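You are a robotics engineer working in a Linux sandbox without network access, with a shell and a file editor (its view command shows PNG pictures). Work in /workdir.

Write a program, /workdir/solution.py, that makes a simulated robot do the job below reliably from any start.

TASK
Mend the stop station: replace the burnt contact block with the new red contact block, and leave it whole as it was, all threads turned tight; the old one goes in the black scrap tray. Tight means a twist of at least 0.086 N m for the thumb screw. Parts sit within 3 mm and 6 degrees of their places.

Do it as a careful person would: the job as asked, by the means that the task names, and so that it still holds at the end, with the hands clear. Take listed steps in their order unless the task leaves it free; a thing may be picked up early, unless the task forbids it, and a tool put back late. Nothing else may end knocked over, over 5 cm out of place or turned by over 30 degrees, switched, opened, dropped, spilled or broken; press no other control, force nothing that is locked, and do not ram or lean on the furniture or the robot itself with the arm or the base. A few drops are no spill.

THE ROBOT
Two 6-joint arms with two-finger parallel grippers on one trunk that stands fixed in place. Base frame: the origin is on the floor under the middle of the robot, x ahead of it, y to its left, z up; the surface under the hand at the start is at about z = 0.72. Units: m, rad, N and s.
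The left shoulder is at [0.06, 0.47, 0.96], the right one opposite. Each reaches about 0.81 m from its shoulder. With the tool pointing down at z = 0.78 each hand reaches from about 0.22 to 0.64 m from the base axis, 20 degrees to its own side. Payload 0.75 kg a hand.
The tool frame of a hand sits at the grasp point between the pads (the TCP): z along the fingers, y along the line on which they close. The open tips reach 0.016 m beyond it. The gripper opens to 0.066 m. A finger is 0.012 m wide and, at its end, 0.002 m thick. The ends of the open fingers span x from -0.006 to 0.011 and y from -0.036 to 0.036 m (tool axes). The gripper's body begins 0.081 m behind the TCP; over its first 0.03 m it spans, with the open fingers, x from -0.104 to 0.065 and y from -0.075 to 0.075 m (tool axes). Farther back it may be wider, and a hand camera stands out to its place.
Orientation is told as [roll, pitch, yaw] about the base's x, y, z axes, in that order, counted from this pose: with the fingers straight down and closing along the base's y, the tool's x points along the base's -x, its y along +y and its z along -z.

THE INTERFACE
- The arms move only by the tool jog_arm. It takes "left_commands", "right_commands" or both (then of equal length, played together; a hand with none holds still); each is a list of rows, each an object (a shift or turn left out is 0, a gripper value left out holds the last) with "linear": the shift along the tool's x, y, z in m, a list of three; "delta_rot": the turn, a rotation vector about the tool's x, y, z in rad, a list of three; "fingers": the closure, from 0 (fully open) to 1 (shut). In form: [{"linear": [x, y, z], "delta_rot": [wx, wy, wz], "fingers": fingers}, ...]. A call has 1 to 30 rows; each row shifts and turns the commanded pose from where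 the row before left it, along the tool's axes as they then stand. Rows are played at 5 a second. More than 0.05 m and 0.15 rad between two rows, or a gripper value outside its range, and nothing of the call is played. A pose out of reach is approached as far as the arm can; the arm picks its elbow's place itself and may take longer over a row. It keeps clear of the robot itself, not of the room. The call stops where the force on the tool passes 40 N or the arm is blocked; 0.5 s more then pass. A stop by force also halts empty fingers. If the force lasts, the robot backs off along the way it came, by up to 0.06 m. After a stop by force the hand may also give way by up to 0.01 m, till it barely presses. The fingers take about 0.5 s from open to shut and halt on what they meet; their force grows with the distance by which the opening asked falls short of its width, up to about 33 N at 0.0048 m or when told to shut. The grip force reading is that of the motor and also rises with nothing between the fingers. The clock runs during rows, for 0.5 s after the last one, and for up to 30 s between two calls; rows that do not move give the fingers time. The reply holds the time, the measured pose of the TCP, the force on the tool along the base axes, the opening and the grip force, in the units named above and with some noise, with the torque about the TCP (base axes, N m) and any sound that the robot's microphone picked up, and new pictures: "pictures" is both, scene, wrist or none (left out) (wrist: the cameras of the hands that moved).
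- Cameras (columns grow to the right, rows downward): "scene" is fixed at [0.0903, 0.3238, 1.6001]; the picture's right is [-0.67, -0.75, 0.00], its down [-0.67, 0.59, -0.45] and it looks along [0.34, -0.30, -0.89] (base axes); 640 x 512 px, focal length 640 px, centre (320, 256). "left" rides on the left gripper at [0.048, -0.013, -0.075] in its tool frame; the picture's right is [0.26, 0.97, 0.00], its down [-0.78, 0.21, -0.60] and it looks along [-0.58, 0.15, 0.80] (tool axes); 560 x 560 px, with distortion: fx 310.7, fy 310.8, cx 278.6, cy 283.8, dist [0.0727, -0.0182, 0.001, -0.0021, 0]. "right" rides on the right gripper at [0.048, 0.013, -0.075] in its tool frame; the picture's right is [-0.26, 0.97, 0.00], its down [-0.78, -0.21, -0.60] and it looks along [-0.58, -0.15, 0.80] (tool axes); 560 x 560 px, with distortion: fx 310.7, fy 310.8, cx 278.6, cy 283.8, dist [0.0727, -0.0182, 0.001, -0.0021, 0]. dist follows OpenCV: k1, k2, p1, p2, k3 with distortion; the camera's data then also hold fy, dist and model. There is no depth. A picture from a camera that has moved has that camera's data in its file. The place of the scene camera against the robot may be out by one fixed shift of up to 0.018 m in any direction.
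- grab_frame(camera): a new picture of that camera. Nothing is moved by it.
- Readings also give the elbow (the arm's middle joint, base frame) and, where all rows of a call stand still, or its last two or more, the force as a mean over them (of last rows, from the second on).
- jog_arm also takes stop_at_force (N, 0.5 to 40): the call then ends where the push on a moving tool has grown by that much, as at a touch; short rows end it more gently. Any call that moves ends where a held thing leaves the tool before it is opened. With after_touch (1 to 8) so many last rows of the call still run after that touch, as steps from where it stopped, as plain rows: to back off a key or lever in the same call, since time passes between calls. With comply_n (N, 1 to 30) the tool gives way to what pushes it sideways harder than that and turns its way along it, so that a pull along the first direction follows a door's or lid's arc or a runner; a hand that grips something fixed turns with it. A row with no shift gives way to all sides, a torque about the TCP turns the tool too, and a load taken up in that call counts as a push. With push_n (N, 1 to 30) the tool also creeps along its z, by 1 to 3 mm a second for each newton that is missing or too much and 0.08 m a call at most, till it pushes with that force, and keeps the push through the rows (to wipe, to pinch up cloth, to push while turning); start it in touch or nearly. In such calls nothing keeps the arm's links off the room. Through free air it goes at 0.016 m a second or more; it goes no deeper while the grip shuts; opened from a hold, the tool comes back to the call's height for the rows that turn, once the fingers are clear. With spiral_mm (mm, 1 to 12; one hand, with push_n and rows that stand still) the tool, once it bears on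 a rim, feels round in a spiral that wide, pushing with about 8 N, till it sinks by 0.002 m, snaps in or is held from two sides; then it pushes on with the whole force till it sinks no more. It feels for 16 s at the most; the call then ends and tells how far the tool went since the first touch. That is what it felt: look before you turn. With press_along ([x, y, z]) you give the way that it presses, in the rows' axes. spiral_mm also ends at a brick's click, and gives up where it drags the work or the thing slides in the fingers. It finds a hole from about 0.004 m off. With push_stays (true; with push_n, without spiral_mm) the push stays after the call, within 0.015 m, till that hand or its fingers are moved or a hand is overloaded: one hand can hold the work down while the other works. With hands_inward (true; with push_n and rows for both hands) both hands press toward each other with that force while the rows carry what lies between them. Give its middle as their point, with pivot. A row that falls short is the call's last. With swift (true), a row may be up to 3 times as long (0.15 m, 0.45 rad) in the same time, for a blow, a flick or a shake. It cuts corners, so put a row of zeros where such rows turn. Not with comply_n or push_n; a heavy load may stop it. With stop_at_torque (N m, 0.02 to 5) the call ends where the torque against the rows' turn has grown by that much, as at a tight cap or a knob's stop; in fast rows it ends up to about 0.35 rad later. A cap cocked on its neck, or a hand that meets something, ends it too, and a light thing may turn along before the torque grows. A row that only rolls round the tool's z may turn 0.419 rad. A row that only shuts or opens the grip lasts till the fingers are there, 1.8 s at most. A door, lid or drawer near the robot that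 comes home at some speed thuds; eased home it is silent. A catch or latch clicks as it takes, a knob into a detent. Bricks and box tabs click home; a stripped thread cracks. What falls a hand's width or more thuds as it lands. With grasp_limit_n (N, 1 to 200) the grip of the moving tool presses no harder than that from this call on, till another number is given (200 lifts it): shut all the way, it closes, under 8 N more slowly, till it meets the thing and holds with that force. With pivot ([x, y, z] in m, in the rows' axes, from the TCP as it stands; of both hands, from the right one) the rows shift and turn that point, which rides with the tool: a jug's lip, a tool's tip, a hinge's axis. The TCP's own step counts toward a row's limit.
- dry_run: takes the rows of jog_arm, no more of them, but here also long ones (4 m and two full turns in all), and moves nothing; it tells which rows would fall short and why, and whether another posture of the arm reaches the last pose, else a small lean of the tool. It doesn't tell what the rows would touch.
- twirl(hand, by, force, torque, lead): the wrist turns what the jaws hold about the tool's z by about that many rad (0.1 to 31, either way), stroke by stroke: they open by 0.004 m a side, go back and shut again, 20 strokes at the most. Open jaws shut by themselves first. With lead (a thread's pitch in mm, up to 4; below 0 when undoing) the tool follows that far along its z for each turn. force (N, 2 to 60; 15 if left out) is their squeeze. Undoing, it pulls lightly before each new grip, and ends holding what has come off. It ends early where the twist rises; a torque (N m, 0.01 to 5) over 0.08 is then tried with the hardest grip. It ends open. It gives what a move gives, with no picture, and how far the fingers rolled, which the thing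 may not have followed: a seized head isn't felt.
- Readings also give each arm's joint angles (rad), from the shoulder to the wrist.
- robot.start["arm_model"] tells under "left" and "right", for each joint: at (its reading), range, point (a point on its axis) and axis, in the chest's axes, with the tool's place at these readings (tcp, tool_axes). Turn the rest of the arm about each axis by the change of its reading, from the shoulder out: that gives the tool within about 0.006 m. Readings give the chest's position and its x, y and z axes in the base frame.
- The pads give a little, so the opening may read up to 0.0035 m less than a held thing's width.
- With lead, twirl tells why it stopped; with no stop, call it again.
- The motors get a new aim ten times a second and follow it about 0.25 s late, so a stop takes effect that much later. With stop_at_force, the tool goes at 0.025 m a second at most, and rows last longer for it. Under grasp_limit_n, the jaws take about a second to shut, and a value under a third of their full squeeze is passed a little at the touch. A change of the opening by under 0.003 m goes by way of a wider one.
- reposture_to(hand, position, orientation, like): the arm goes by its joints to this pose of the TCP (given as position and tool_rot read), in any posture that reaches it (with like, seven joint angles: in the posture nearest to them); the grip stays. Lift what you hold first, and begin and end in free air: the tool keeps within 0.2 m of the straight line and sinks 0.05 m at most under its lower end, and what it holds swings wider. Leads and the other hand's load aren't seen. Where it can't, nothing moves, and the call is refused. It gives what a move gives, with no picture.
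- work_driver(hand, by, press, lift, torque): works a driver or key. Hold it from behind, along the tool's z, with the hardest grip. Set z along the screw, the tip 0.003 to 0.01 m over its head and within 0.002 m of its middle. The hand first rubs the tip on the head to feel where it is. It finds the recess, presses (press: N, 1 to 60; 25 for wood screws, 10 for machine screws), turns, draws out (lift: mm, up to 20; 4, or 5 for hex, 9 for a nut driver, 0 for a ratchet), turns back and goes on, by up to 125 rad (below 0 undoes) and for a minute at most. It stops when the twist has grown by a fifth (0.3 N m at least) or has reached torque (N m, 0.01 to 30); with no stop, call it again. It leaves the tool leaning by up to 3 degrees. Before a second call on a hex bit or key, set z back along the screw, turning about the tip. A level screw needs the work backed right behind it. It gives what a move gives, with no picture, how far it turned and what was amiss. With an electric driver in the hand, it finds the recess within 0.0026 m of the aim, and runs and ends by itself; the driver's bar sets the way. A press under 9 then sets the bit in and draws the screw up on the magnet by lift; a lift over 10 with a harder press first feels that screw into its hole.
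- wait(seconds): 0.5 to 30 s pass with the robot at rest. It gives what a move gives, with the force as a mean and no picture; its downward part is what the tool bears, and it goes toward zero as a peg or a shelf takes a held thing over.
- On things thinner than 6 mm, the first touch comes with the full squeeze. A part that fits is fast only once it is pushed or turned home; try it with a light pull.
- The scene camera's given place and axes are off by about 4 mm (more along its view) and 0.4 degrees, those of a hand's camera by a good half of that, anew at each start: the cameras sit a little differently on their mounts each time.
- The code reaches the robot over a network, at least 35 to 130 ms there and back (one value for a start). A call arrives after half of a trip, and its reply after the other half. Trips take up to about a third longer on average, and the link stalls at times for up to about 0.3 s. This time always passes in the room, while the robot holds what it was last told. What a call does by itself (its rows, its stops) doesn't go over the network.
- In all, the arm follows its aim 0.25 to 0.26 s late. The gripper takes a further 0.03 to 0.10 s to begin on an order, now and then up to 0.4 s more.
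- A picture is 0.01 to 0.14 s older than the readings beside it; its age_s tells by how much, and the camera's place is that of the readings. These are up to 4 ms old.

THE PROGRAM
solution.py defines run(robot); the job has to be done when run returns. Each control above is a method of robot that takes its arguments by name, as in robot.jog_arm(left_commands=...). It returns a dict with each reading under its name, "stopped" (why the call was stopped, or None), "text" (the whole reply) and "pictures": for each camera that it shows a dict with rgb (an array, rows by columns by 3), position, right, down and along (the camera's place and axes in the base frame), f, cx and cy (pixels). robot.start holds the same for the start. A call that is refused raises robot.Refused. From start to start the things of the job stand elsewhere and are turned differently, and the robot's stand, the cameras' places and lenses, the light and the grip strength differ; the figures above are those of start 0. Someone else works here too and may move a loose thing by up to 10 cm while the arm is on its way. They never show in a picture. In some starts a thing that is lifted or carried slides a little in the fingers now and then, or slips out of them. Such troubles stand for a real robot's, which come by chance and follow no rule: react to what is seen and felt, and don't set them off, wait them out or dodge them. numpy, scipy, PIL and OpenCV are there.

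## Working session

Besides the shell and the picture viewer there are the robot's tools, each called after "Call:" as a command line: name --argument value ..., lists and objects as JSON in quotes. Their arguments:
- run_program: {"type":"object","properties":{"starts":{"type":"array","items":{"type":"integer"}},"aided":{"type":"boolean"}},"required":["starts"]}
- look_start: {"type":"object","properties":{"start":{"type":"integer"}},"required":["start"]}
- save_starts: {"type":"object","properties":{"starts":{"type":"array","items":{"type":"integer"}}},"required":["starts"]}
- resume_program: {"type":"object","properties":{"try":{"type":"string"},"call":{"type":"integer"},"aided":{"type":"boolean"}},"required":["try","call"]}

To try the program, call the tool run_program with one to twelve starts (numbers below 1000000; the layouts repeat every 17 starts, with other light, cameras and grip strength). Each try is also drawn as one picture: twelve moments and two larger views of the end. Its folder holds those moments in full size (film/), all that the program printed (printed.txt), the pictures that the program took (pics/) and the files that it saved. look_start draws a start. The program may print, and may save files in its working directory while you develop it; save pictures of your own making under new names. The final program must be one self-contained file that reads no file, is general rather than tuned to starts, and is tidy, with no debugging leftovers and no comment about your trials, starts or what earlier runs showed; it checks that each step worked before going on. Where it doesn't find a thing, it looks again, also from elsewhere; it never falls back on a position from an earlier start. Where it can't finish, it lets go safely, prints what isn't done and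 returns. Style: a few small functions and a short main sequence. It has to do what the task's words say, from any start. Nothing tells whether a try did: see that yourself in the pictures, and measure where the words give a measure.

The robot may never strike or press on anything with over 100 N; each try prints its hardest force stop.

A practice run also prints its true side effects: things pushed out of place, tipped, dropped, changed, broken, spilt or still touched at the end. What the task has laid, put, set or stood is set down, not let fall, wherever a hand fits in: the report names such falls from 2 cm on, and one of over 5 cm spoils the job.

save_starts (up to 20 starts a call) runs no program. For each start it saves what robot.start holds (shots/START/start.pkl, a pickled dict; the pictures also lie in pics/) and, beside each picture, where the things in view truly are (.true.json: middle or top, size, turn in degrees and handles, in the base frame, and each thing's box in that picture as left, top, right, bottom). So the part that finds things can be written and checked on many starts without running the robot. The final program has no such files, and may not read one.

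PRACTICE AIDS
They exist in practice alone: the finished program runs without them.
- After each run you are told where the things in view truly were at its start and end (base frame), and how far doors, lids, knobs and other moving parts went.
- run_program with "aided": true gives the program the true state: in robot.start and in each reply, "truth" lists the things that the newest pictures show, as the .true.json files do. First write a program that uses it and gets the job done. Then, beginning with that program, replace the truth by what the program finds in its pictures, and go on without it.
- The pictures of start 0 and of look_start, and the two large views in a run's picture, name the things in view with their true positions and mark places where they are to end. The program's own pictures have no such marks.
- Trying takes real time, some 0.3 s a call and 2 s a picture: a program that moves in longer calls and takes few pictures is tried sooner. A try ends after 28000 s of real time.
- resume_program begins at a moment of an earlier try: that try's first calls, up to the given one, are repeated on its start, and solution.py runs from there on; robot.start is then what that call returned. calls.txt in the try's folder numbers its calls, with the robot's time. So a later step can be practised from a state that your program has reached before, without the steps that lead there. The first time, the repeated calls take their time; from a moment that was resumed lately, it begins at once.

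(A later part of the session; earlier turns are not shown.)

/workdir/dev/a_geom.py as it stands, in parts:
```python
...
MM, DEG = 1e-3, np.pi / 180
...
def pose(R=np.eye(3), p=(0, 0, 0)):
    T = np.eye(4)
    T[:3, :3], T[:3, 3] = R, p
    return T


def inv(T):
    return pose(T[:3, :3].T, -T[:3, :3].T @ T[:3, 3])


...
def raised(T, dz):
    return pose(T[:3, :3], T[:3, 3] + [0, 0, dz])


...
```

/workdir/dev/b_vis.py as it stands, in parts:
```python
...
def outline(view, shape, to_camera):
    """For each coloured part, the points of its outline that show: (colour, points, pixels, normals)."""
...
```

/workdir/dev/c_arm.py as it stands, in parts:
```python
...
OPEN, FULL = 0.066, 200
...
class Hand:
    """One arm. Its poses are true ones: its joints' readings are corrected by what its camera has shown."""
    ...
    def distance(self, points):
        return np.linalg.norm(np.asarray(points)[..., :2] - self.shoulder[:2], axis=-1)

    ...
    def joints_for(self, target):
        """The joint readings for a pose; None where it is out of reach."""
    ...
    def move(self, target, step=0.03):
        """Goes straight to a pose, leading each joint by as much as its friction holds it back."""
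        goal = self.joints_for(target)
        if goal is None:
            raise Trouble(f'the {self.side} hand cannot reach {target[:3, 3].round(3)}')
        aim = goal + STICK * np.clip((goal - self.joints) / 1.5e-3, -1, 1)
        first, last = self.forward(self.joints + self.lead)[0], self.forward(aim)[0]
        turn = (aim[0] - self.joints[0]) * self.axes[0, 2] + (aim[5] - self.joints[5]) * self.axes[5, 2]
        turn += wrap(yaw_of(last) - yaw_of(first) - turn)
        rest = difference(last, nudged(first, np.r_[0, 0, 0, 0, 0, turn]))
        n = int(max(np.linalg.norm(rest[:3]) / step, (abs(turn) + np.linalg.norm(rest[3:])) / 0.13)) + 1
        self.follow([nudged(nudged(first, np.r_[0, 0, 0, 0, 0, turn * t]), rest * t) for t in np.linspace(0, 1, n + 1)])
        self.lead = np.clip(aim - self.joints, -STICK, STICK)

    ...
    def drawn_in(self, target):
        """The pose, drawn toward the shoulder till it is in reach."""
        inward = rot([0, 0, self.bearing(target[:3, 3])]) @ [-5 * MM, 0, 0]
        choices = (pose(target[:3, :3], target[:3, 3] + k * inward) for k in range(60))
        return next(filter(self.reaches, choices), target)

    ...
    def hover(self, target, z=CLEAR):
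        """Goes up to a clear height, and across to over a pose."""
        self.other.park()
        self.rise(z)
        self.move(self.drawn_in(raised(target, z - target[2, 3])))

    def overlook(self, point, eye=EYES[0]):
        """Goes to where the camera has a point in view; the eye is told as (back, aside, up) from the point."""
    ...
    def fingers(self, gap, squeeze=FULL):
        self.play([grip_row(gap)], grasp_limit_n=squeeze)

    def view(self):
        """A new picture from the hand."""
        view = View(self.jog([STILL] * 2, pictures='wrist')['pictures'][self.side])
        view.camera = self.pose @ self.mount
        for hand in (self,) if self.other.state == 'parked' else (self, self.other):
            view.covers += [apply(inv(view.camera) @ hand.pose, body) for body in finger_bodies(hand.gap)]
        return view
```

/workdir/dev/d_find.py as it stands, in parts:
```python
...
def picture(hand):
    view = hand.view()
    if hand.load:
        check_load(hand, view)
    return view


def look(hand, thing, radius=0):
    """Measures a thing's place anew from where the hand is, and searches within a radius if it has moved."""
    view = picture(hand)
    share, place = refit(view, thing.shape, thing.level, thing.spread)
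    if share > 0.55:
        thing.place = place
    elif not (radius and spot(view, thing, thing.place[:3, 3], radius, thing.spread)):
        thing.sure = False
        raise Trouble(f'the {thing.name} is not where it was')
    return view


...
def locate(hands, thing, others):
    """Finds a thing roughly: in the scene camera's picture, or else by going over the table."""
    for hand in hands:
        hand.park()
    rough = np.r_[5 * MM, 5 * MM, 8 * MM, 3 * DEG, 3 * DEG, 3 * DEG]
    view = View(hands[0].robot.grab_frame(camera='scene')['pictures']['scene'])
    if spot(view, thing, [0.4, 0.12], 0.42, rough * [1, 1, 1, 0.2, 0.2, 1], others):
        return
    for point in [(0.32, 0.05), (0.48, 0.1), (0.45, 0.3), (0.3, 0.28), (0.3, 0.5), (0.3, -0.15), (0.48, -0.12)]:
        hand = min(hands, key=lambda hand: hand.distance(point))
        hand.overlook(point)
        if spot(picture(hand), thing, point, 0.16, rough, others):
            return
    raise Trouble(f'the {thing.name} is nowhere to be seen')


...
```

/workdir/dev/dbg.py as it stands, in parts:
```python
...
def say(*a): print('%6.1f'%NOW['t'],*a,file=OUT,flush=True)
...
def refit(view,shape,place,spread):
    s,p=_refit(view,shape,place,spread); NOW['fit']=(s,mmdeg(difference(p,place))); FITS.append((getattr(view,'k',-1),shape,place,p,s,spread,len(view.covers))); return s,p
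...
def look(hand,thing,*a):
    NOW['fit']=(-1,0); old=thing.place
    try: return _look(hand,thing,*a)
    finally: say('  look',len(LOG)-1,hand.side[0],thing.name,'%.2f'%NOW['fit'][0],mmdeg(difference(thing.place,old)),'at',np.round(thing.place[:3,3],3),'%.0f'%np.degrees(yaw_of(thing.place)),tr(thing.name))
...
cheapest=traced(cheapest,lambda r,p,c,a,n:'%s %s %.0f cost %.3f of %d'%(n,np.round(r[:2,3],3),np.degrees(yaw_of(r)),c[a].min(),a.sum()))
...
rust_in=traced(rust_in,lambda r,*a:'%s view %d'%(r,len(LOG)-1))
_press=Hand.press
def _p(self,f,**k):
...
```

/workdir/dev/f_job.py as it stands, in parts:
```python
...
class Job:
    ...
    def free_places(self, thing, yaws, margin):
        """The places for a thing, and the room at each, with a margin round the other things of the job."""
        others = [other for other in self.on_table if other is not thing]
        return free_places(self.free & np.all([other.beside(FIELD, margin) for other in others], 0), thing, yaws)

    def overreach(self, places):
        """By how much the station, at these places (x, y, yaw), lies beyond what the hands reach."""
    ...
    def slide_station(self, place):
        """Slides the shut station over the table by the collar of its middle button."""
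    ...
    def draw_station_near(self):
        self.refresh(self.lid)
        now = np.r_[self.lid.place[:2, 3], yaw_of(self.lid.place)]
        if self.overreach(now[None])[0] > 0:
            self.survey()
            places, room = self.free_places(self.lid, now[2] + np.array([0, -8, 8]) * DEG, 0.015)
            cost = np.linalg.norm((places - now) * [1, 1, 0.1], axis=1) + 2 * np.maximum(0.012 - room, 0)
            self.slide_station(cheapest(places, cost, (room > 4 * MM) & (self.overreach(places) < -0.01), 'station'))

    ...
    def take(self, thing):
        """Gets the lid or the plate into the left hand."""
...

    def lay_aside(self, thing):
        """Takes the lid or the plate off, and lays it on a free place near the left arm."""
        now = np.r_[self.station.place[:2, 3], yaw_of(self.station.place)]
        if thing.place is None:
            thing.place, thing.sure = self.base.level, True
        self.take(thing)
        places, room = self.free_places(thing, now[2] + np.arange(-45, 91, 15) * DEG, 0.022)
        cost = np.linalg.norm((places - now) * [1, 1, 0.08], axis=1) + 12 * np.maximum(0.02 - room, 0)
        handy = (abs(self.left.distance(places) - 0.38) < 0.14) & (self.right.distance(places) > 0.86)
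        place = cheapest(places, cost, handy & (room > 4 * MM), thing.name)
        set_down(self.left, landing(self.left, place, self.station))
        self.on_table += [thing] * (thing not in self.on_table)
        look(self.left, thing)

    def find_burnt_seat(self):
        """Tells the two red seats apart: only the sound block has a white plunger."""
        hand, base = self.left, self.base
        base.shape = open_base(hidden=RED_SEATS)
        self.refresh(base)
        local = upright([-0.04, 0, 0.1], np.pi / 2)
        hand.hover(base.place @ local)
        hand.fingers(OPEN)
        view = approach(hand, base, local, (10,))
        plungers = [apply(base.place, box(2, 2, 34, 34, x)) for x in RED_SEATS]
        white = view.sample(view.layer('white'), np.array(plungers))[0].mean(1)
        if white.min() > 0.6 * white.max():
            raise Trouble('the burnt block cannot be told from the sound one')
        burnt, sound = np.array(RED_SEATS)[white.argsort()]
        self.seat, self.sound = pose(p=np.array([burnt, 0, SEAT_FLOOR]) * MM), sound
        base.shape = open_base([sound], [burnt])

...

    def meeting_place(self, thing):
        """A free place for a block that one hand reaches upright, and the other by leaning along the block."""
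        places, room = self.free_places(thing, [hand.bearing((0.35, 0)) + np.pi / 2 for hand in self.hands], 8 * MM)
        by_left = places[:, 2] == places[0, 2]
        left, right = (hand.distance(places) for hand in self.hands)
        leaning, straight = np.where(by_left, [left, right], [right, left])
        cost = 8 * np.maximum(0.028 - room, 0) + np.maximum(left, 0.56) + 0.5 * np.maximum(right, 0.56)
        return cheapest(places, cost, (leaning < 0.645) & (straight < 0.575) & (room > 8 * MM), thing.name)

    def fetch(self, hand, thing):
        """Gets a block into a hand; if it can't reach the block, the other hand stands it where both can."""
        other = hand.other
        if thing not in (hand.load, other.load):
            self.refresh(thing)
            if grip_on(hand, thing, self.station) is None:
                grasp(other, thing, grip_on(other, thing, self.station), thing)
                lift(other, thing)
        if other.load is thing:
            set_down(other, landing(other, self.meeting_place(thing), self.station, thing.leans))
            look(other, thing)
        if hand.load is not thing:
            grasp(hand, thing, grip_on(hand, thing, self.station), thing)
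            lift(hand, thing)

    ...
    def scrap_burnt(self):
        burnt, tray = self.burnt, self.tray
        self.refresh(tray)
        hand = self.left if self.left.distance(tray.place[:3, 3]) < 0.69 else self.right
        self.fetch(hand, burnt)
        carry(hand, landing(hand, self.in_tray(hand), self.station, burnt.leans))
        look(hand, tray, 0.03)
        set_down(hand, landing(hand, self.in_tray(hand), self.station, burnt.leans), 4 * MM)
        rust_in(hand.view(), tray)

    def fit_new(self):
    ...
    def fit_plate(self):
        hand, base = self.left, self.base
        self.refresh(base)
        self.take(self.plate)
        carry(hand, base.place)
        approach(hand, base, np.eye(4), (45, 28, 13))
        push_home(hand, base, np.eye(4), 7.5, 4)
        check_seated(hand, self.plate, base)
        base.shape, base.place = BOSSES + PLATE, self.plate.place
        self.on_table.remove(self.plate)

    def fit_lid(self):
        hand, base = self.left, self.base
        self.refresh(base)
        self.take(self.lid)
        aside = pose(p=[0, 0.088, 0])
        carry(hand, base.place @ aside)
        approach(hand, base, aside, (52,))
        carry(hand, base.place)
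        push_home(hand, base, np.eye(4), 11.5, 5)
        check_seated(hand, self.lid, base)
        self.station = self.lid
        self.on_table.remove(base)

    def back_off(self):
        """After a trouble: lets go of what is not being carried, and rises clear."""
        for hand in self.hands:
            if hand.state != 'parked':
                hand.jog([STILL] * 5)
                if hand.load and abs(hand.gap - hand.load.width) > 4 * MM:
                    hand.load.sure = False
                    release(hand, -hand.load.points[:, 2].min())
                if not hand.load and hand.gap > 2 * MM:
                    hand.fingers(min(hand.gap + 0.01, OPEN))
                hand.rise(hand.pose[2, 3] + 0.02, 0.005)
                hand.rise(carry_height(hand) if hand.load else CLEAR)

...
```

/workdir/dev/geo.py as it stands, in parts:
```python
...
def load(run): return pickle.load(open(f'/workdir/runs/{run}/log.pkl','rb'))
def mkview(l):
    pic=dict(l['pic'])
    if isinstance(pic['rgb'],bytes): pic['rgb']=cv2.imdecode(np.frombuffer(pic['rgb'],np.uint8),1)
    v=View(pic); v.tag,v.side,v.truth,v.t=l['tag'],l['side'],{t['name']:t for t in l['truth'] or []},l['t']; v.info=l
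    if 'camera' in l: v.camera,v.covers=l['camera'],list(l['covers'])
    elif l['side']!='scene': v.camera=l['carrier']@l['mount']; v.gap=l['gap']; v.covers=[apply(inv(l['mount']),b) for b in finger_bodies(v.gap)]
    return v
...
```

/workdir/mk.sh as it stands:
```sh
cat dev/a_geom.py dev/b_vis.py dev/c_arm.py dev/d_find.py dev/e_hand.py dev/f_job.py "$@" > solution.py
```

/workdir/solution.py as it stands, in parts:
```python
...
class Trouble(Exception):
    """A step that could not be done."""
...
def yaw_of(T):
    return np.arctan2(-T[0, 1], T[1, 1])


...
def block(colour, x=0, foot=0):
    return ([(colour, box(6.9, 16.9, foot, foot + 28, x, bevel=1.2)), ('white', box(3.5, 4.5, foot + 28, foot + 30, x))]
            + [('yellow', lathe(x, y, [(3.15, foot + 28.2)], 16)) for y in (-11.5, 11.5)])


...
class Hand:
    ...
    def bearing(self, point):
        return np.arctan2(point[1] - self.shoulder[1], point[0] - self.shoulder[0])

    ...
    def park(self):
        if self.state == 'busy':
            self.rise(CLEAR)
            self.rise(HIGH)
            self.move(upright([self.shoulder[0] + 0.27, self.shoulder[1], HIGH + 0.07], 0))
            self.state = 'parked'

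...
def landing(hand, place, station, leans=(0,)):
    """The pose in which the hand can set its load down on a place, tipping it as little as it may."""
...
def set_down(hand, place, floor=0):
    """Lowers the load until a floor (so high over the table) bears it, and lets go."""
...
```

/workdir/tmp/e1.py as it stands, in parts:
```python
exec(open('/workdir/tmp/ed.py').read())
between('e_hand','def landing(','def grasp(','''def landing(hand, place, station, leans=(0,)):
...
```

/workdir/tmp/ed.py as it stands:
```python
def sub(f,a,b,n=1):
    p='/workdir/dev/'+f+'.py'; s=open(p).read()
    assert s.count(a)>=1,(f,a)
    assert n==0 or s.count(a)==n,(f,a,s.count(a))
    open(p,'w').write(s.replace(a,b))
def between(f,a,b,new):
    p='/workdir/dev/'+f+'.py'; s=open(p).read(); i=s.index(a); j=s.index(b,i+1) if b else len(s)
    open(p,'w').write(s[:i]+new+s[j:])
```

View /workdir/tmp/m1.png

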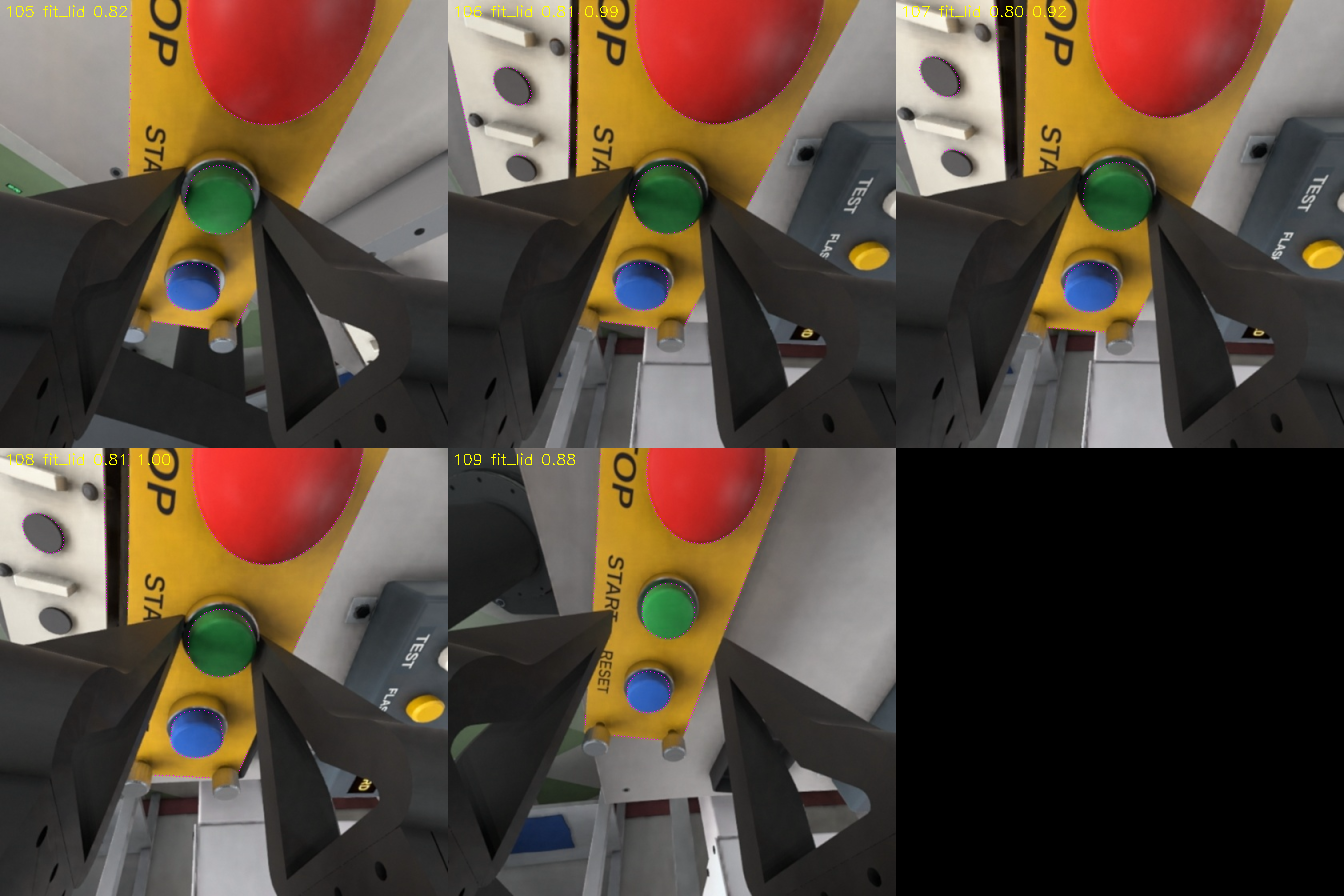

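View /workdir/tmp/m2.png

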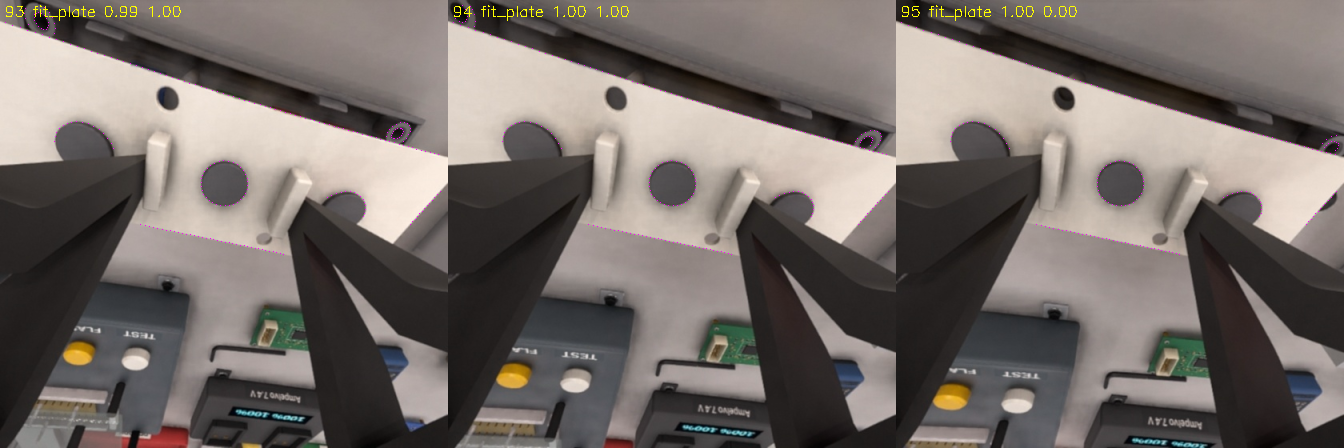

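```bash
cd /workdir && export OMP_NUM_THREADS=1 && cat > tmp/q1.py <<'EOF'
exec(open('/workdir/dev/geo.py').read())
class R: pass
for run,ks in (('026_start11',(105,106,107,108,109)),('026_start0',(95,96,97))):
    d=load(run); r=R(); r.start=d['start']; h=Hand(r,'left')
    print(h.limits.T)
    for k in ks:
        v=d['views'][k]; h.offsets=v['offsets']; h.joints=v['joints']; print(k,h.joints,h.pose[:3,3],h.distance(h.pose[:3,3]))
        for t in v['truth']:
            if any(w in t['name'] for w in('screw','lid','plate','base')) and 'stand' not in t['name'] and k in(106,107): print('    ',t['name'],t.get('centre'),t.get('foot_top_z'),t.get('tilt'))
    v=d['views'][ks[1]]; h.joints=v['joints']; T=h.pose
    for s in (0,.01,.02,.03,.06,.09): print(s,h.joints_for(pose(T[:3,:3],T[:3,3]+s*np.array([-.97,.22,0]))))
EOF
python3 tmp/q1.py
```

```text
[[-3.0543 -1.8151  0.0349 -3.0543 -1.8326 -3.0543]
 [ 3.0543  1.2217  3.1067  3.0543  2.1991  3.0543]]
105 [ 0.1699  0.2685  1.9696  0.0605  0.9013 -2.369 ] [0.4232 0.4003 0.848 ] 0.3697549202598897
106 [ 0.7775  1.0722  0.5111  0.055   1.5285 -0.9621] [0.4762 0.0461 0.8475] 0.5940375948179366
     stop station base [0.395, 0.078, 0.741] [0.72, 0.762] 0
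     white shield plate [0.393, 0.069, 0.761] [0.754, 0.769] 0
     stop station lid [0.48, 0.049, 0.817] [0.794, 0.84] 1
     thumb screw [0.475, 0.147, 0.816] [0.786, 0.846] 1
     thumb screw [0.526, 0.136, 0.816] [0.786, 0.846] 1
     thumb screw [0.433, -0.038, 0.814] [0.784, 0.844] 1
     thumb screw [0.484, -0.049, 0.814] [0.784, 0.844] 1
107 [ 0.7767  1.0558  0.5485  0.0644  1.5017 -0.9718] [0.4749 0.0455 0.8459] 0.5935317725678986
     stop station base [0.385, 0.081, 0.741] [0.72, 0.762] 0
     white shield plate [0.383, 0.072, 0.761] [0.754, 0.769] 0
     stop station lid [0.477, 0.047, 0.814] [0.785, 0.843] 4
     thumb screw [0.473, 0.146, 0.809] [0.778, 0.839] 4
     thumb screw [0.524, 0.134, 0.806] [0.776, 0.837] 4
     thumb screw [0.43, -0.039, 0.818] [0.787, 0.848] 4
     thumb screw [0.481, -0.051, 0.815] [0.785, 0.846] 4
108 [ 0.8119  0.9488  0.7648 -0.0076  1.3857 -0.9064] [0.4612 0.0506 0.8442] 0.5803230013818286
109 [ 0.9254  0.6504  1.3895 -0.0331  1.0491 -0.7853] [0.3687 0.0714 0.8278] 0.5041460072023055
0 [ 0.7775  1.0722  0.5111  0.055   1.5285 -0.9621]
0.01 [ 0.7867  0.9993  0.654   0.055   1.4583 -0.9532]
0.02 [ 0.7962  0.944   0.7616  0.0549  1.406  -0.9439]
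0.03 [ 0.8059  0.8974  0.8515  0.0548  1.3627 -0.9342]
0.06 [ 0.8369  0.7845  1.0661  0.0546  1.2609 -0.9035]
0.09 [ 0.8708  0.6937  1.2354  0.0543  1.1823 -0.8698]
[[-3.0543 -1.8151  0.0349 -3.0543 -1.8326 -3.0543]
 [ 3.0543  1.2217  3.1067  3.0543  2.1991  3.0543]]
95 [ 0.0532  0.1385  2.18    0.0372  0.8246 -2.7087] [0.3803 0.4525 0.8459] 0.3207382442731148
96 [ 0.6987  0.6382  1.3397  0.0502  1.1555 -1.2543] [0.4441 0.1437 0.8474] 0.5038683644329781
97 [ 0.7753  0.4213  1.805   0.0468  0.9019 -1.1862] [0.3574 0.1759 0.8273] 0.41813387648815714
0 [ 0.6987  0.6382  1.3397  0.0502  1.1555 -1.2543]
0.01 [ 0.7079  0.6094  1.392   0.0503  1.1319 -1.2454]
0.02 [ 0.7174  0.5817  1.442   0.0504  1.1094 -1.2362]
0.03 [ 0.7273  0.5548  1.4901  0.0505  1.0881 -1.2266]
0.06 [ 0.7593  0.4787  1.6243  0.0509  1.0297 -1.1955]
0.09 [ 0.7952  0.4078  1.746   0.0512  0.9783 -1.1604]
```

```bash
cd /workdir && cat > tmp/e2.py <<'EOF'
exec(open('/workdir/tmp/ed.py').read())
sub('c_arm','''        n = int(max(np.linalg.norm(rest[:3]) / step,''','''        step *= min(1, goal[2] / 1.4, max(self.joints[2], 0.3) / 1.4)       # a stretched elbow has to turn faster
        n = int(max(np.linalg.norm(rest[:3]) / step,''')
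sub('c_arm','''        self.move(self.drawn_in(raised(target, z - target[2, 3])))

    def overlook''','''        self.move(self.drawn_in(raised(target, z - target[2, 3])), 0.015 if self.load else 0.03)

    def overlook''')
sub('d_find','''    view = picture(hand)
    share, place = refit(view, thing.shape, thing.level, thing.spread)
''','''    view = picture(hand)
    if hand.load and sum(len(part[1]) for part in outline(view, thing.shape, inv(view.camera) @ thing.level)) < 60:
        return view                                                         # hidden by the load
    share, place = refit(view, thing.shape, thing.level, thing.spread)
''')
sub('d_find','''    for hand in hands:
        hand.fingers(OPEN)
        best = 0.5
''','''    for hand in hands:
        hand.fingers(OPEN)
        best, hand.offsets = 0.5, np.zeros(6)
''')
sub('f_job','''        aside = pose(p=[0, 0.088, 0])
''','''        far, near = (pose(p=[0, y, 0]) for y in (0.088, -0.1))
        aside = far if hand.distance((base.place @ far)[:3, 3]) < 0.58 else near
''')
sub('f_job','''now[2] + np.array([0, -8, 8]) * DEG, 0.015)
            cost = np.linalg.norm((places - now) * [1, 1, 0.1], axis=1) + 2 * np.maximum(0.012 - room, 0)
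            self.slide_station(cheapest(places, cost, (room > 4 * MM) & (self.overreach(places) < -0.01), 'station'))''',
'''now[2] + np.arange(-24, 25, 6) * DEG, 0.012)
            beyond = self.overreach(places)
            cost = np.linalg.norm((places - now) * [1, 1, 0.1], axis=1)
            cost += 2 * np.maximum(0.012 - room, 0) + 3 * np.maximum(beyond + 0.012, 0)
            self.slide_station(cheapest(places, cost, (room > 4 * MM) & (beyond < -3 * MM), 'station'))''')
sub('dbg',"_press=Hand.press","""_jog=Hand.jog
def _j(self,rows,**k):
    r=_jog(self,rows,**k)
    if 'stop_at_torque' in k: say('    twist',r[self.side+'_wrist_torque'],'gap %.1f grip %.0f'%(self.gap*1e3,r[self.side+'_gripper_force']))
    return r
Hand.jog=_j
_press=Hand.press""")
EOF
python3 tmp/e2.py && export OMP_NUM_THREADS=1 && cat > tmp/q2.py <<'EOF'
exec(open('/workdir/dev/geo.py').read())
for run in ('026_start0','026_start3','026_start9','026_start11'):
    d=load(run); out=[]
    for j,shape,p0,p,s,spread,n in d['fits']:
        if j>=0 and d['views'][j]['tag'] in('fit_plate','fit_lid','scrap_burnt','fit_new') and n>4 and len(d['views'][j]['covers'])>4:
            v=mkview(d['views'][j]); v.covers=v.covers[:n]
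            out.append('%d %s %d:%d %.2f'%(j,v.tag[-4:],len(shape),sum(len(q[1]) for q in outline(v,shape,inv(v.camera)@p0)),s))
    print(run,' | '.join(out[:16]))
EOF
python3 tmp/q2.py; grep -h rust_in runs/026_*/log.txt; awk '/STEP 16/,/STEP 20/' runs/026_start11/log.txt | grep -v '!' | awk '/look/{printf "%s(%s %s %s) ",$4,$(NF-5),$(NF-4),$(NF-2)} /stroke/{printf "%s ",$3} /rise/{printf "RISE %s ",$3} /STEP/{print ""}'
```

```text
026_start0 75 urnt 1:130 0.91 | 81 _new 26:311 0.97 | 82 _new 26:256 0.96 | 83 _new 26:231 0.97 | 88 late 30:95 1.00 | 89 late 30:35 1.00 | 90 late 30:16 1.00 | 96 _lid 14:105 1.00
026_start3 94 urnt 1:130 0.89 | 100 _new 26:328 0.93 | 101 _new 26:275 0.94 | 102 _new 26:259 0.95 | 107 late 30:122 1.00 | 108 late 30:56 1.00 | 109 late 30:28 1.00 | 115 _lid 14:115 1.00
026_start9 80 urnt 1:123 0.72 | 86 _new 26:151 0.97 | 87 _new 26:160 0.98 | 88 _new 26:151 0.97 | 93 late 30:94 1.00 | 94 late 30:37 1.00 | 95 late 30:14 0.00 | 97 late 30:66 1.00 | 98 late 30:36 1.00 | 99 late 30:12 0.00 | 101 late 30:99 1.00 | 102 late 30:34 1.00 | 103 late 30:8 0.00 | 105 late 30:89 1.00 | 106 late 30:34 1.00 | 107 late 30:10 0.00
026_start11 80 urnt 1:126 0.97 | 91 _new 26:349 0.94 | 92 _new 26:275 0.93 | 93 _new 26:205 0.92 | 98 late 30:122 0.97 | 99 late 30:46 0.99 | 100 late 30:18 0.94 | 106 _lid 14:112 0.99 | 107 _lid 14:105 0.92 | 108 _lid 14:92 1.00
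 744.8   rust_in 533 view 76
 830.0   rust_in 509 view 81
 876.3   rust_in 447 view 95
 806.0   rust_in 444 view 81

l([0.375, 0.074, -102.0) RISE 4.75 l([0.375, 0.074, -102.0) 5.49 l([0.375, 0.074, -102.0) 5.49 l([0.374, 0.075, -102.0) 5.49 l([0.374, 0.075, -102.0) 5.49 l([0.374, 0.075, -102.0) 5.50 l([0.373, 0.075, -102.0) 5.49 l([0.373, 0.075, -101.0) 5.46 l([0.375, 0.076, -102.0) 0.10 l([0.375, 0.076, -102.0) 0.46 l([0.375, 0.076, -102.0) RISE 0.0 
l([0.375, 0.076, -102.0) RISE 4.25 l([0.375, 0.076, -102.0) 5.49 l([0.374, 0.076, -102.0) 5.49 l([0.374, 0.076, -102.0) 5.49 l([0.374, 0.076, -102.0) 5.49 l([0.374, 0.076, -102.0) 5.50 l([0.374, 0.076, -102.0) 5.49 l([0.374, 0.077, -101.0) 5.47 l([0.374, 0.077, -102.0) 0.24 l([0.374, 0.077, -102.0) 0.71 l([0.374, 0.077, -102.0) RISE -0.5 
r([0.374, 0.077, -102.0) RISE 5.25 r([0.374, 0.077, -102.0) 5.50 r([0.373, 0.077, -102.0) 5.49 r([0.374, 0.077, -102.0) 5.49 r([0.373, 0.076, -102.0) 5.50 r([0.373, 0.076, -102.0) 5.49 r([0.373, 0.075, -102.0) 5.50 r([0.372, 0.075, -102.0) 5.47 r([0.372, 0.075, -103.0) 0.08 r([0.369, 0.075, -104.0) 0.32 r([0.369, 0.075, -104.0) RISE 0.5 
l([0.369, 0.075, -104.0) RISE 6.0 l([0.369, 0.075, -104.0) 5.49 l([0.369, 0.076, -104.0) 5.49 l([0.368, 0.076, -105.0) 5.49 l([0.368, 0.076, -105.0) 5.49 l([0.367, 0.076, -105.0) 5.50 l([0.366, 0.077, -106.0) 5.50 l([0.366, 0.077, -106.0) 5.49 l([0.365, 0.077, -106.0) 0.91 l([0.364, 0.078, -107.0) 0.11 l([0.364, 0.078, -107.0) RISE 1.0 
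```

```bash
cd /workdir && cat > tmp/e3.py <<'EOF'
exec(open('/workdir/tmp/ed.py').read())
sub('d_find','thing.level)) < 60:','thing.level)) < 40:')
sub('f_job','(45, 28, 13)','(50, 13)')
between('f_job','    def lay_aside(','    def find_burnt_seat(','''    def storing_place(self, thing):
        """A free place near the left arm, and out of the right arm's way, for the lid or the plate."""
        now = np.r_[self.station.place[:2, 3], yaw_of(self.station.place)]
        places, room = self.free_places(thing, now[2] + np.arange(-45, 91, 15) * DEG, 0.022)
        cost = np.linalg.norm((places - now) * [1, 1, 0.08], axis=1) + 12 * np.maximum(0.02 - room, 0)
        handy = (abs(self.left.distance(places) - 0.38) < 0.14) & (self.right.distance(places) > 0.86)
        return cheapest(places, cost, handy & (room > 4 * MM), thing.name)

    def meeting_place(self, thing):
        """A free place for a block that one hand reaches upright, and the other by leaning along the block."""
        places, room = self.free_places(thing, [hand.bearing((0.35, 0)) + np.pi / 2 for hand in self.hands], 8 * MM)
        by_left = places[:, 2] == places[0, 2]
        left, right = (hand.distance(places) for hand in self.hands)
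        leaning, straight = np.where(by_left, [left, right], [right, left])
        cost = 8 * np.maximum(0.028 - room, 0) + np.maximum(left, 0.56) + 0.5 * np.maximum(right, 0.56)
        return cheapest(places, cost, (leaning < 0.645) & (straight < 0.575) & (room > 8 * MM), thing.name)

    def put_down(self, hand):
        thing = hand.load
        place = self.storing_place(thing) if thing in (self.lid, self.plate) else self.meeting_place(thing)
        set_down(hand, landing(hand, place, self.station, thing.leans))
        self.on_table += [thing] * (thing not in self.on_table)
        look(hand, thing)

    def lay_aside(self, thing):
        if thing.place is None:
            thing.place, thing.sure = self.base.level, True
        self.take(thing)
        self.put_down(self.left)

''')
s=open('/workdir/dev/f_job.py').read(); i=s.rindex('    def meeting_place('); j=s.index('    def fetch(')
open('/workdir/dev/f_job.py','w').write(s[:i]+s[j:])
sub('f_job','''            set_down(other, landing(other, self.meeting_place(thing), self.station, thing.leans))
            look(other, thing)
''','''            self.put_down(other)
''')
sub('f_job','''        rust_in(hand.view(), tray)
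''','''        if rust_in(hand.view(), tray) < 120:
            burnt.sure = False
            raise Trouble('the burnt block does not show in the tray')
        self.on_table = [thing for thing in self.on_table if thing is not burnt]
''')
sub('f_job','''        for hand in self.hands:
            hand.park()

''','''        for hand in self.hands:
            if hand.load:
                self.put_down(hand)
            hand.park()

''')
EOF
python3 tmp/e3.py && grep -c "def meeting_place" dev/f_job.py && sh mk.sh dev/dbg.py && python3 -m pyflakes solution.py 2>&1 | head
```

```text
1
python3.13: No module named pyflakes
```

Call:
run_program --starts '[18,55,74,110,129,36]' --aided true

```text
start 18: the program ran to its end; ended at 1541 s after 837 calls; force stops 0; side effects: none; picture: runs/027_start18/film.png
truly, at the start (base frame, m): stop station base middle [0.351, 0.075, 0.741], turned -73.0 degrees; stop station lid middle [0.353, 0.066, 0.764], turned -73.0 degrees; red contact block middle [0.461, 0.065, 0.735], turned -133.0 degrees; red button head middle [0.339, 0.114, 0.789], turned -73.0 degrees; green button head middle [0.353, 0.066, 0.784], turned -73.0 degrees; blue button head middle [0.368, 0.018, 0.784], turned -73.0 degrees; thumb screw middle [0.301, 0.15, 0.762], turned -73.0 degrees; thumb screw middle [0.351, 0.165, 0.762], turned -73.0 degrees; thumb screw middle [0.355, -0.032, 0.762], turned -73.0 degrees; thumb screw middle [0.405, -0.018, 0.762], turned -73.0 degrees; black scrap tray top [0.41, -0.149, 0.724], turned -157.0 degrees; black scrap tray middle [0.41, -0.149, 0.732], turned -157.0 degrees; screw stand middle [0.42, 0.245, 0.744], turned -90.0 degrees; flash button middle [0.592, -0.04, 0.772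], slid to -0.0 (shut 0.0, open 0.004); test button middle [0.592, 0.01, 0.772], slid to -0.0 (shut 0.0, open 0.004); circuit board middle [0.58, 0.18, 0.729], turned -86.0 degrees
truly, at the end (base frame, m): stop station base middle [0.341, 0.075, 0.741], turned -77.0 degrees; stop station lid middle [0.343, 0.066, 0.764], turned -77.0 degrees; red button head middle [0.331, 0.115, 0.789], turned -77.0 degrees; green button head middle [0.343, 0.066, 0.784], turned -77.0 degrees; blue button head middle [0.355, 0.018, 0.784], turned -77.0 degrees; thumb screw middle [0.296, 0.153, 0.762], turned -117.0 degrees; thumb screw middle [0.346, 0.165, 0.762], turned -107.0 degrees; thumb screw middle [0.34, -0.032, 0.762], turned -102.0 degrees; thumb screw middle [0.39, -0.02, 0.762], turned -85.0 degrees; burnt contact block middle [0.411, -0.147, 0.739], turned 132.0 degrees; black scrap tray top [0.411, -0.149, 0.724], turned -157.0 degrees; screw stand middle [0.42, 0.245, 0.744], turned -90.0 degrees
truly, parts that move: flash button slides from 0 (shut) to 4 (open) mm: -0 at the start, -0 to -0 on the way, -0 at the end; test button slides from 0 (shut) to 4 (open) mm: -0 at the start, -0 to -0 on the way, -0 at the end; tester lid clamp turns from 0 (shut) to 90 (open) degrees: 90 at the start, 90 to 90 on the way, 90 at the end
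Trouble: the plate jams on its way in
Done.

start 55: the program ran to its end; ended at 1182 s after 647 calls; force stops 0; side effects: none; picture: runs/027_start55/film.png
truly, at the start (base frame, m): stop station base middle [0.351, -0.022, 0.741], turned -138.0 degrees; stop station lid middle [0.344, -0.028, 0.764], turned -138.0 degrees; red contact block middle [0.406, 0.117, 0.735], turned 100.0 degrees; red button head middle [0.381, 0.006, 0.789], turned -138.0 degrees; green button head middle [0.344, -0.028, 0.784], turned -138.0 degrees; blue button head middle [0.307, -0.062, 0.784], turned -138.0 degrees; thumb screw middle [0.397, 0.055, 0.762], turned -138.0 degrees; thumb screw middle [0.432, 0.017, 0.762], turned -138.0 degrees; thumb screw middle [0.256, -0.073, 0.762], turned -138.0 degrees; thumb screw middle [0.291, -0.111, 0.762], turned -138.0 degrees; black scrap tray top [0.343, -0.195, 0.724], turned -81.0 degrees; black scrap tray middle [0.343, -0.195, 0.732], turned -81.0 degrees; screw stand middle [0.37, 0.195, 0.744], turned -90.0 degrees; tester lid clamp middle [0.621, -0.218, 0.817], turned to 90.0 degrees (shut 0.0, open 90.0); flash button middle [0.542, -0.09, 0.772], slid to -0.0 (shut 0.0, open 0.004); test button middle [0.542, -0.04, 0.772], slid to -0.0 (shut 0.0, open 0.004)
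truly, at the end (base frame, m): stop station base middle [0.348, -0.008, 0.741], turned -135.0 degrees; white shield plate middle [0.324, 0.435, 0.727], turned -149.0 degrees; stop station lid middle [0.369, 0.331, 0.742], turned -150.0 degrees; red contact block middle [0.406, 0.117, 0.735], turned 100.0 degrees; red contact block middle [0.365, 0.009, 0.739], turned -135.0 degrees; green contact block middle [0.341, -0.016, 0.739], turned -135.0 degrees; blue contact block middle [0.307, -0.05, 0.739], turned -135.0 degrees; red button head middle [0.412, 0.356, 0.767], turned -150.0 degrees; green button head middle [0.369, 0.331, 0.762], turned -150.0 degrees; blue button head middle [0.326, 0.305, 0.762], turned -150.0 degrees; thumb screw middle [0.438, 0.401, 0.75], turned -157.0 degrees; thumb screw middle [0.464, 0.357, 0.75], turned -149.0 degrees; thumb screw middle [0.275, 0.305, 0.75], turned -157.0 degrees; thumb screw middle [0.3, 0.26, 0.75], turned -155.0 degrees; burnt contact block middle [0.387, 0.035, 0.744], turned -134.0 degrees; black scrap tray top [0.343, -0.195, 0.724], turned -81.0 degrees
truly, parts that move: tester lid clamp turns from 0 (shut) to 90 (open) degrees: 90 at the start, 90 to 90 on the way, 90 at the end; flash button slides from 0 (shut) to 4 (open) mm: -0 at the start, -0 to -0 on the way, -0 at the end; test button slides from 0 (shut) to 4 (open) mm: -0 at the start, -0 to -0 on the way, -0 at the end
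Trouble: the burnt block does not come out
Trouble: the burnt block does not come out
Trouble: the burnt block does not come out
Trouble: the burnt block does not come out
Trouble: the burnt block does not come out
Not done: pull the burnt block; put the burnt block in the tray; fit the new block; put the plate back; put the lid back; tighten a screw; tighten a screw; tighten a screw; tighten a screw; slide the station back

start 74: the program ran to its end; ended at 1639 s after 908 calls; force stops 0; side effects: none; picture: runs/027_start74/film.png
truly, at the start (base frame, m): stop station base middle [0.46, 0.212, 0.741], turned -127.0 degrees; stop station lid middle [0.455, 0.205, 0.764], turned -127.0 degrees; red contact block middle [0.384, 0.063, 0.735], turned 34.0 degrees; red button head middle [0.485, 0.245, 0.789], turned -127.0 degrees; green button head middle [0.455, 0.205, 0.784], turned -127.0 degrees; blue button head middle [0.424, 0.165, 0.784], turned -127.0 degrees; thumb screw middle [0.492, 0.296, 0.762], turned -127.0 degrees; thumb screw middle [0.533, 0.265, 0.762], turned -127.0 degrees; thumb screw middle [0.376, 0.145, 0.762], turned -127.0 degrees; thumb screw middle [0.418, 0.114, 0.762], turned -127.0 degrees; black scrap tray top [0.515, 0.029, 0.724], turned -94.0 degrees; screw stand middle [0.47, 0.395, 0.744], turned -90.0 degrees; black scrap tray middle [0.515, 0.029, 0.732], turned -94.0 degrees; test button middle [0.642, 0.16, 0.772], slid to -0.0 (shut 0.0, open 0.004); circuit board middle [0.63, 0.33, 0.729], turned -86.0 degrees; flash button middle [0.642, 0.11, 0.772], slid to -0.0 (shut 0.0, open 0.004)
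truly, at the end (base frame, m): stop station base middle [0.461, 0.213, 0.741], turned -127.0 degrees; stop station lid middle [0.456, 0.205, 0.764], turned -127.0 degrees; red button head middle [0.486, 0.245, 0.789], turned -127.0 degrees; green button head middle [0.456, 0.205, 0.784], turned -127.0 degrees; blue button head middle [0.426, 0.166, 0.784], turned -127.0 degrees; thumb screw middle [0.493, 0.297, 0.762], turned -160.0 degrees; thumb screw middle [0.534, 0.265, 0.762], turned -156.0 degrees; thumb screw middle [0.377, 0.146, 0.762], turned -164.0 degrees; thumb screw middle [0.419, 0.114, 0.762], turned -161.0 degrees; burnt contact block middle [0.515, 0.031, 0.739], turned -134.0 degrees; black scrap tray top [0.517, 0.028, 0.724], turned -94.0 degrees; screw stand middle [0.47, 0.395, 0.744], turned -90.0 degrees
truly, parts that move: test button slides from 0 (shut) to 4 (open) mm: -0 at the start, -0 to -0 on the way, -0 at the end; flash button slides from 0 (shut) to 4 (open) mm: -0 at the start, -0 to -0 on the way, -0 at the end; tester lid clamp turns from 0 (shut) to 90 (open) degrees: 90 at the start, 90 to 90 on the way, 90 at the end; tester lid turns from 0 (shut) to 100 (open) degrees: -0 at the start, -0 to -0 on the way, -0 at the end
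Trouble: the lid jams on its way in
Trouble: the fingers lost the screw
Done.

start 110: the program ran to its end; ended at 1741 s after 959 calls; force stops 0; side effects: none; picture: runs/027_start110/film.png
truly, at the start (base frame, m): stop station base middle [0.465, 0.118, 0.741], turned -109.0 degrees; stop station lid middle [0.462, 0.109, 0.764], turned -109.0 degrees; red contact block middle [0.346, -0.083, 0.735], turned 132.0 degrees; red button head middle [0.479, 0.157, 0.789], turned -109.0 degrees; green button head middle [0.462, 0.109, 0.784], turned -109.0 degrees; blue button head middle [0.446, 0.062, 0.784], turned -109.0 degrees; thumb screw middle [0.469, 0.208, 0.762], turned -109.0 degrees; thumb screw middle [0.518, 0.19, 0.762], turned -109.0 degrees; thumb screw middle [0.406, 0.028, 0.762], turned -109.0 degrees; thumb screw middle [0.455, 0.011, 0.762], turned -109.0 degrees; black scrap tray top [0.464, -0.085, 0.724], turned -74.0 degrees; screw stand middle [0.47, 0.295, 0.744], turned -90.0 degrees; black scrap tray middle [0.464, -0.085, 0.732], turned -74.0 degrees; circuit board middle [0.63, 0.23, 0.729], turned -86.0 degrees; test button middle [0.642, 0.06, 0.772], slid to -0.0 (shut 0.0, open 0.004); flash button middle [0.642, 0.01, 0.772], slid to -0.0 (shut 0.0, open 0.004)
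truly, at the end (base frame, m): stop station base middle [0.468, 0.117, 0.741], turned -109.0 degrees; stop station lid middle [0.465, 0.108, 0.764], turned -109.0 degrees; red button head middle [0.481, 0.155, 0.789], turned -109.0 degrees; green button head middle [0.465, 0.108, 0.784], turned -109.0 degrees; blue button head middle [0.448, 0.061, 0.784], turned -109.0 degrees; thumb screw middle [0.472, 0.207, 0.762], turned -133.0 degrees; thumb screw middle [0.521, 0.189, 0.762], turned -130.0 degrees; thumb screw middle [0.408, 0.027, 0.762], turned -148.0 degrees; thumb screw middle [0.458, 0.01, 0.762], turned -132.0 degrees; burnt contact block middle [0.468, -0.093, 0.739], turned -144.0 degrees; black scrap tray top [0.466, -0.087, 0.724], turned -74.0 degrees; screw stand middle [0.47, 0.295, 0.744], turned -90.0 degrees; small white cup middle [0.63, 0.45, 0.759], turned -90.0 degrees
truly, parts that move: test button slides from 0 (shut) to 4 (open) mm: -0 at the start, -0 to -0 on the way, -0 at the end; flash button slides from 0 (shut) to 4 (open) mm: -0 at the start, -0 to -0 on the way, -0 at the end; tester lid clamp turns from 0 (shut) to 90 (open) degrees: 90 at the start, 90 to 90 on the way, 90 at the end
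Done.

start 129: the program ran to its end; ended at 984 s after 502 calls; force stops 0; side effects: station block burnt is still touched; picture: runs/027_start129/film.png
truly, at the start (base frame, m): stop station base middle [0.393, 0.01, 0.741], turned -71.0 degrees; stop station lid middle [0.396, 0.001, 0.764], turned -71.0 degrees; red contact block middle [0.259, -0.221, 0.735], turned 104.0 degrees; red button head middle [0.38, 0.049, 0.789], turned -71.0 degrees; green button head middle [0.396, 0.001, 0.784], turned -71.0 degrees; blue button head middle [0.412, -0.046, 0.784], turned -71.0 degrees; thumb screw middle [0.341, 0.083, 0.762], turned -71.0 degrees; thumb screw middle [0.39, 0.1, 0.762], turned -71.0 degrees; thumb screw middle [0.402, -0.097, 0.762], turned -71.0 degrees; thumb screw middle [0.451, -0.08, 0.762], turned -71.0 degrees; black scrap tray top [0.405, -0.192, 0.724], turned -104.0 degrees; screw stand middle [0.37, 0.195, 0.744], turned -90.0 degrees; tester lid clamp middle [0.621, -0.218, 0.817], turned to 90.0 degrees (shut 0.0, open 90.0); black scrap tray middle [0.405, -0.192, 0.732], turned -104.0 degrees; circuit board middle [0.53, 0.13, 0.729], turned -86.0 degrees; test button middle [0.542, -0.04, 0.772], slid to -0.0 (shut 0.0, open 0.004)
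truly, at the end (base frame, m): stop station base middle [0.385, 0.011, 0.741], turned -73.0 degrees; stop station lid middle [0.353, 0.343, 0.742], turned -15.0 degrees; red contact block middle [0.259, -0.221, 0.735], turned 104.0 degrees; red contact block middle [0.378, 0.034, 0.739], turned -73.0 degrees; green contact block middle [0.388, 0.0, 0.739], turned -73.0 degrees; blue contact block middle [0.401, -0.046, 0.739], turned -73.0 degrees; burnt contact block middle [0.249, -0.044, 0.75], turned -149.0 degrees; black scrap tray top [0.405, -0.192, 0.724], turned -104.0 degrees; black scrap tray middle [0.405, -0.192, 0.732], turned -104.0 degrees; screw stand middle [0.37, 0.195, 0.744], turned -90.0 degrees; test button middle [0.542, -0.04, 0.772], slid to -0.0 (shut 0.0, open 0.004); flash button middle [0.542, -0.09, 0.772], slid to -0.0 (shut 0.0, open 0.004); circuit board middle [0.53, 0.13, 0.729], turned -86.0 degrees; hex key middle [0.605, 0.09, 0.722], turned -85.0 degrees; tester lid clamp middle [0.621, -0.218, 0.817], turned to 90.0 degrees (shut 0.0, open 90.0); tester lid middle [0.678, -0.12, 0.8], turned to -0.0 degrees (shut 0.0, open 100.0)
truly, parts that move: tester lid clamp turns from 0 (shut) to 90 (open) degrees: 90 at the start, 90 to 90 on the way, 90 at the end; test button slides from 0 (shut) to 4 (open) mm: -0 at the start, -0 to -0 on the way, -0 at the end; flash button slides from 0 (shut) to 4 (open) mm: -0 at the start, -0 to -0 on the way, -0 at the end; tester lid turns from 0 (shut) to 100 (open) degrees: -0 at the start, -0 to -0 on the way, -0 at the end
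Trouble: the burnt block met something on its way down
Trouble: the burnt block met something on its way down
Trouble: the burnt block met something on its way down
Trouble: the burnt block met something on its way down
Trouble: the burnt block met something on its way down
Trouble: the burnt block met something on its way down
Trouble: the burnt block met something on its way down
Trouble: the burnt block met something on its way down
Trouble: the burnt block met something on its way down
Trouble: the burnt block met something on its way down
Not done: put the burnt block in the tray; fit the new block; put the plate back; put the lid back; tighten a screw; tighten a screw; tighten a screw; tighten a screw; slide the station back

start 36: the program ran to its end; ended at 919 s after 532 calls; force stops 2, the hardest at 40 N; side effects: none; picture: runs/027_start36/film.png
truly, at the start (base frame, m): stop station base middle [0.38, 0.043, 0.741], turned -125.0 degrees; stop station lid middle [0.375, 0.035, 0.764], turned -125.0 degrees; red contact block middle [0.322, -0.141, 0.735], turned 130.0 degrees; red button head middle [0.403, 0.077, 0.789], turned -125.0 degrees; green button head middle [0.375, 0.035, 0.784], turned -125.0 degrees; blue button head middle [0.347, -0.006, 0.784], turned -125.0 degrees; thumb screw middle [0.408, 0.128, 0.762], turned -125.0 degrees; thumb screw middle [0.45, 0.099, 0.762], turned -125.0 degrees; thumb screw middle [0.3, -0.028, 0.762], turned -125.0 degrees; thumb screw middle [0.342, -0.058, 0.762], turned -125.0 degrees; black scrap tray top [0.437, -0.164, 0.724], turned 101.0 degrees; screw stand middle [0.42, 0.195, 0.744], turned -90.0 degrees; black scrap tray middle [0.437, -0.164, 0.732], turned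 101.0 degrees; circuit board middle [0.58, 0.13, 0.729], turned -86.0 degrees; flash button middle [0.592, -0.09, 0.772], slid to -0.0 (shut 0.0, open 0.004); test button middle [0.592, -0.04, 0.772], slid to -0.0 (shut 0.0, open 0.004)
truly, at the end (base frame, m): stop station base middle [0.373, 0.055, 0.741], turned -126.0 degrees; white shield plate middle [0.376, 0.437, 0.727], turned -157.0 degrees; stop station lid middle [0.393, 0.326, 0.742], turned -157.0 degrees; red contact block middle [0.322, -0.141, 0.735], turned 130.0 degrees; red contact block middle [0.387, 0.075, 0.739], turned -126.0 degrees; green contact block middle [0.366, 0.047, 0.739], turned -126.0 degrees; blue contact block middle [0.338, 0.008, 0.739], turned -126.0 degrees; red button head middle [0.439, 0.346, 0.767], turned -157.0 degrees; green button head middle [0.393, 0.326, 0.762], turned -157.0 degrees; blue button head middle [0.347, 0.306, 0.762], turned -157.0 degrees; thumb screw middle [0.47, 0.388, 0.75], turned -164.0 degrees; thumb screw middle [0.49, 0.341, 0.75], turned -164.0 degrees; thumb screw middle [0.296, 0.312, 0.75], turned -159.0 degrees; thumb screw middle [0.316, 0.265, 0.75], turned -166.0 degrees; burnt contact block middle [0.291, 0.073, 0.735], turned 147.0 degrees; black scrap tray top [0.437, -0.164, 0.724], turned 101.0 degrees
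truly, parts that move: flash button slides from 0 (shut) to 4 (open) mm: -0 at the start, -0 to -0 on the way, -0 at the end; test button slides from 0 (shut) to 4 (open) mm: -0 at the start, -0 to -0 on the way, -0 at the end; tester lid clamp turns from 0 (shut) to 90 (open) degrees: 90 at the start, 90 to 90 on the way, 90 at the end; tester lid turns from 0 (shut) to 100 (open) degrees: -0 at the start, -0 to -0 on the way, -0 at the end
Trouble: the left hand was stopped in row 5 (left hand): the force on the tool passed its limit at 40 N (the readings are from after the stop) (hand on the other arm); the commanded pose is now the measured one
Trouble: the left hand was stopped in row 3 (left hand): the force on the tool passed its limit at 40 N (the readings are from after the stop) (hand on the other arm); the commanded pose is now the measured one
Trouble: the fingers missed the burnt block
Trouble: the burnt block is not where it was
Trouble: the burnt block is not where it was
Not done: put the burnt block in the tray; fit the new block; put the plate back; put the lid back; tighten a screw; tighten a screw; tighten a screw; tighten a screw; slide the station back
```

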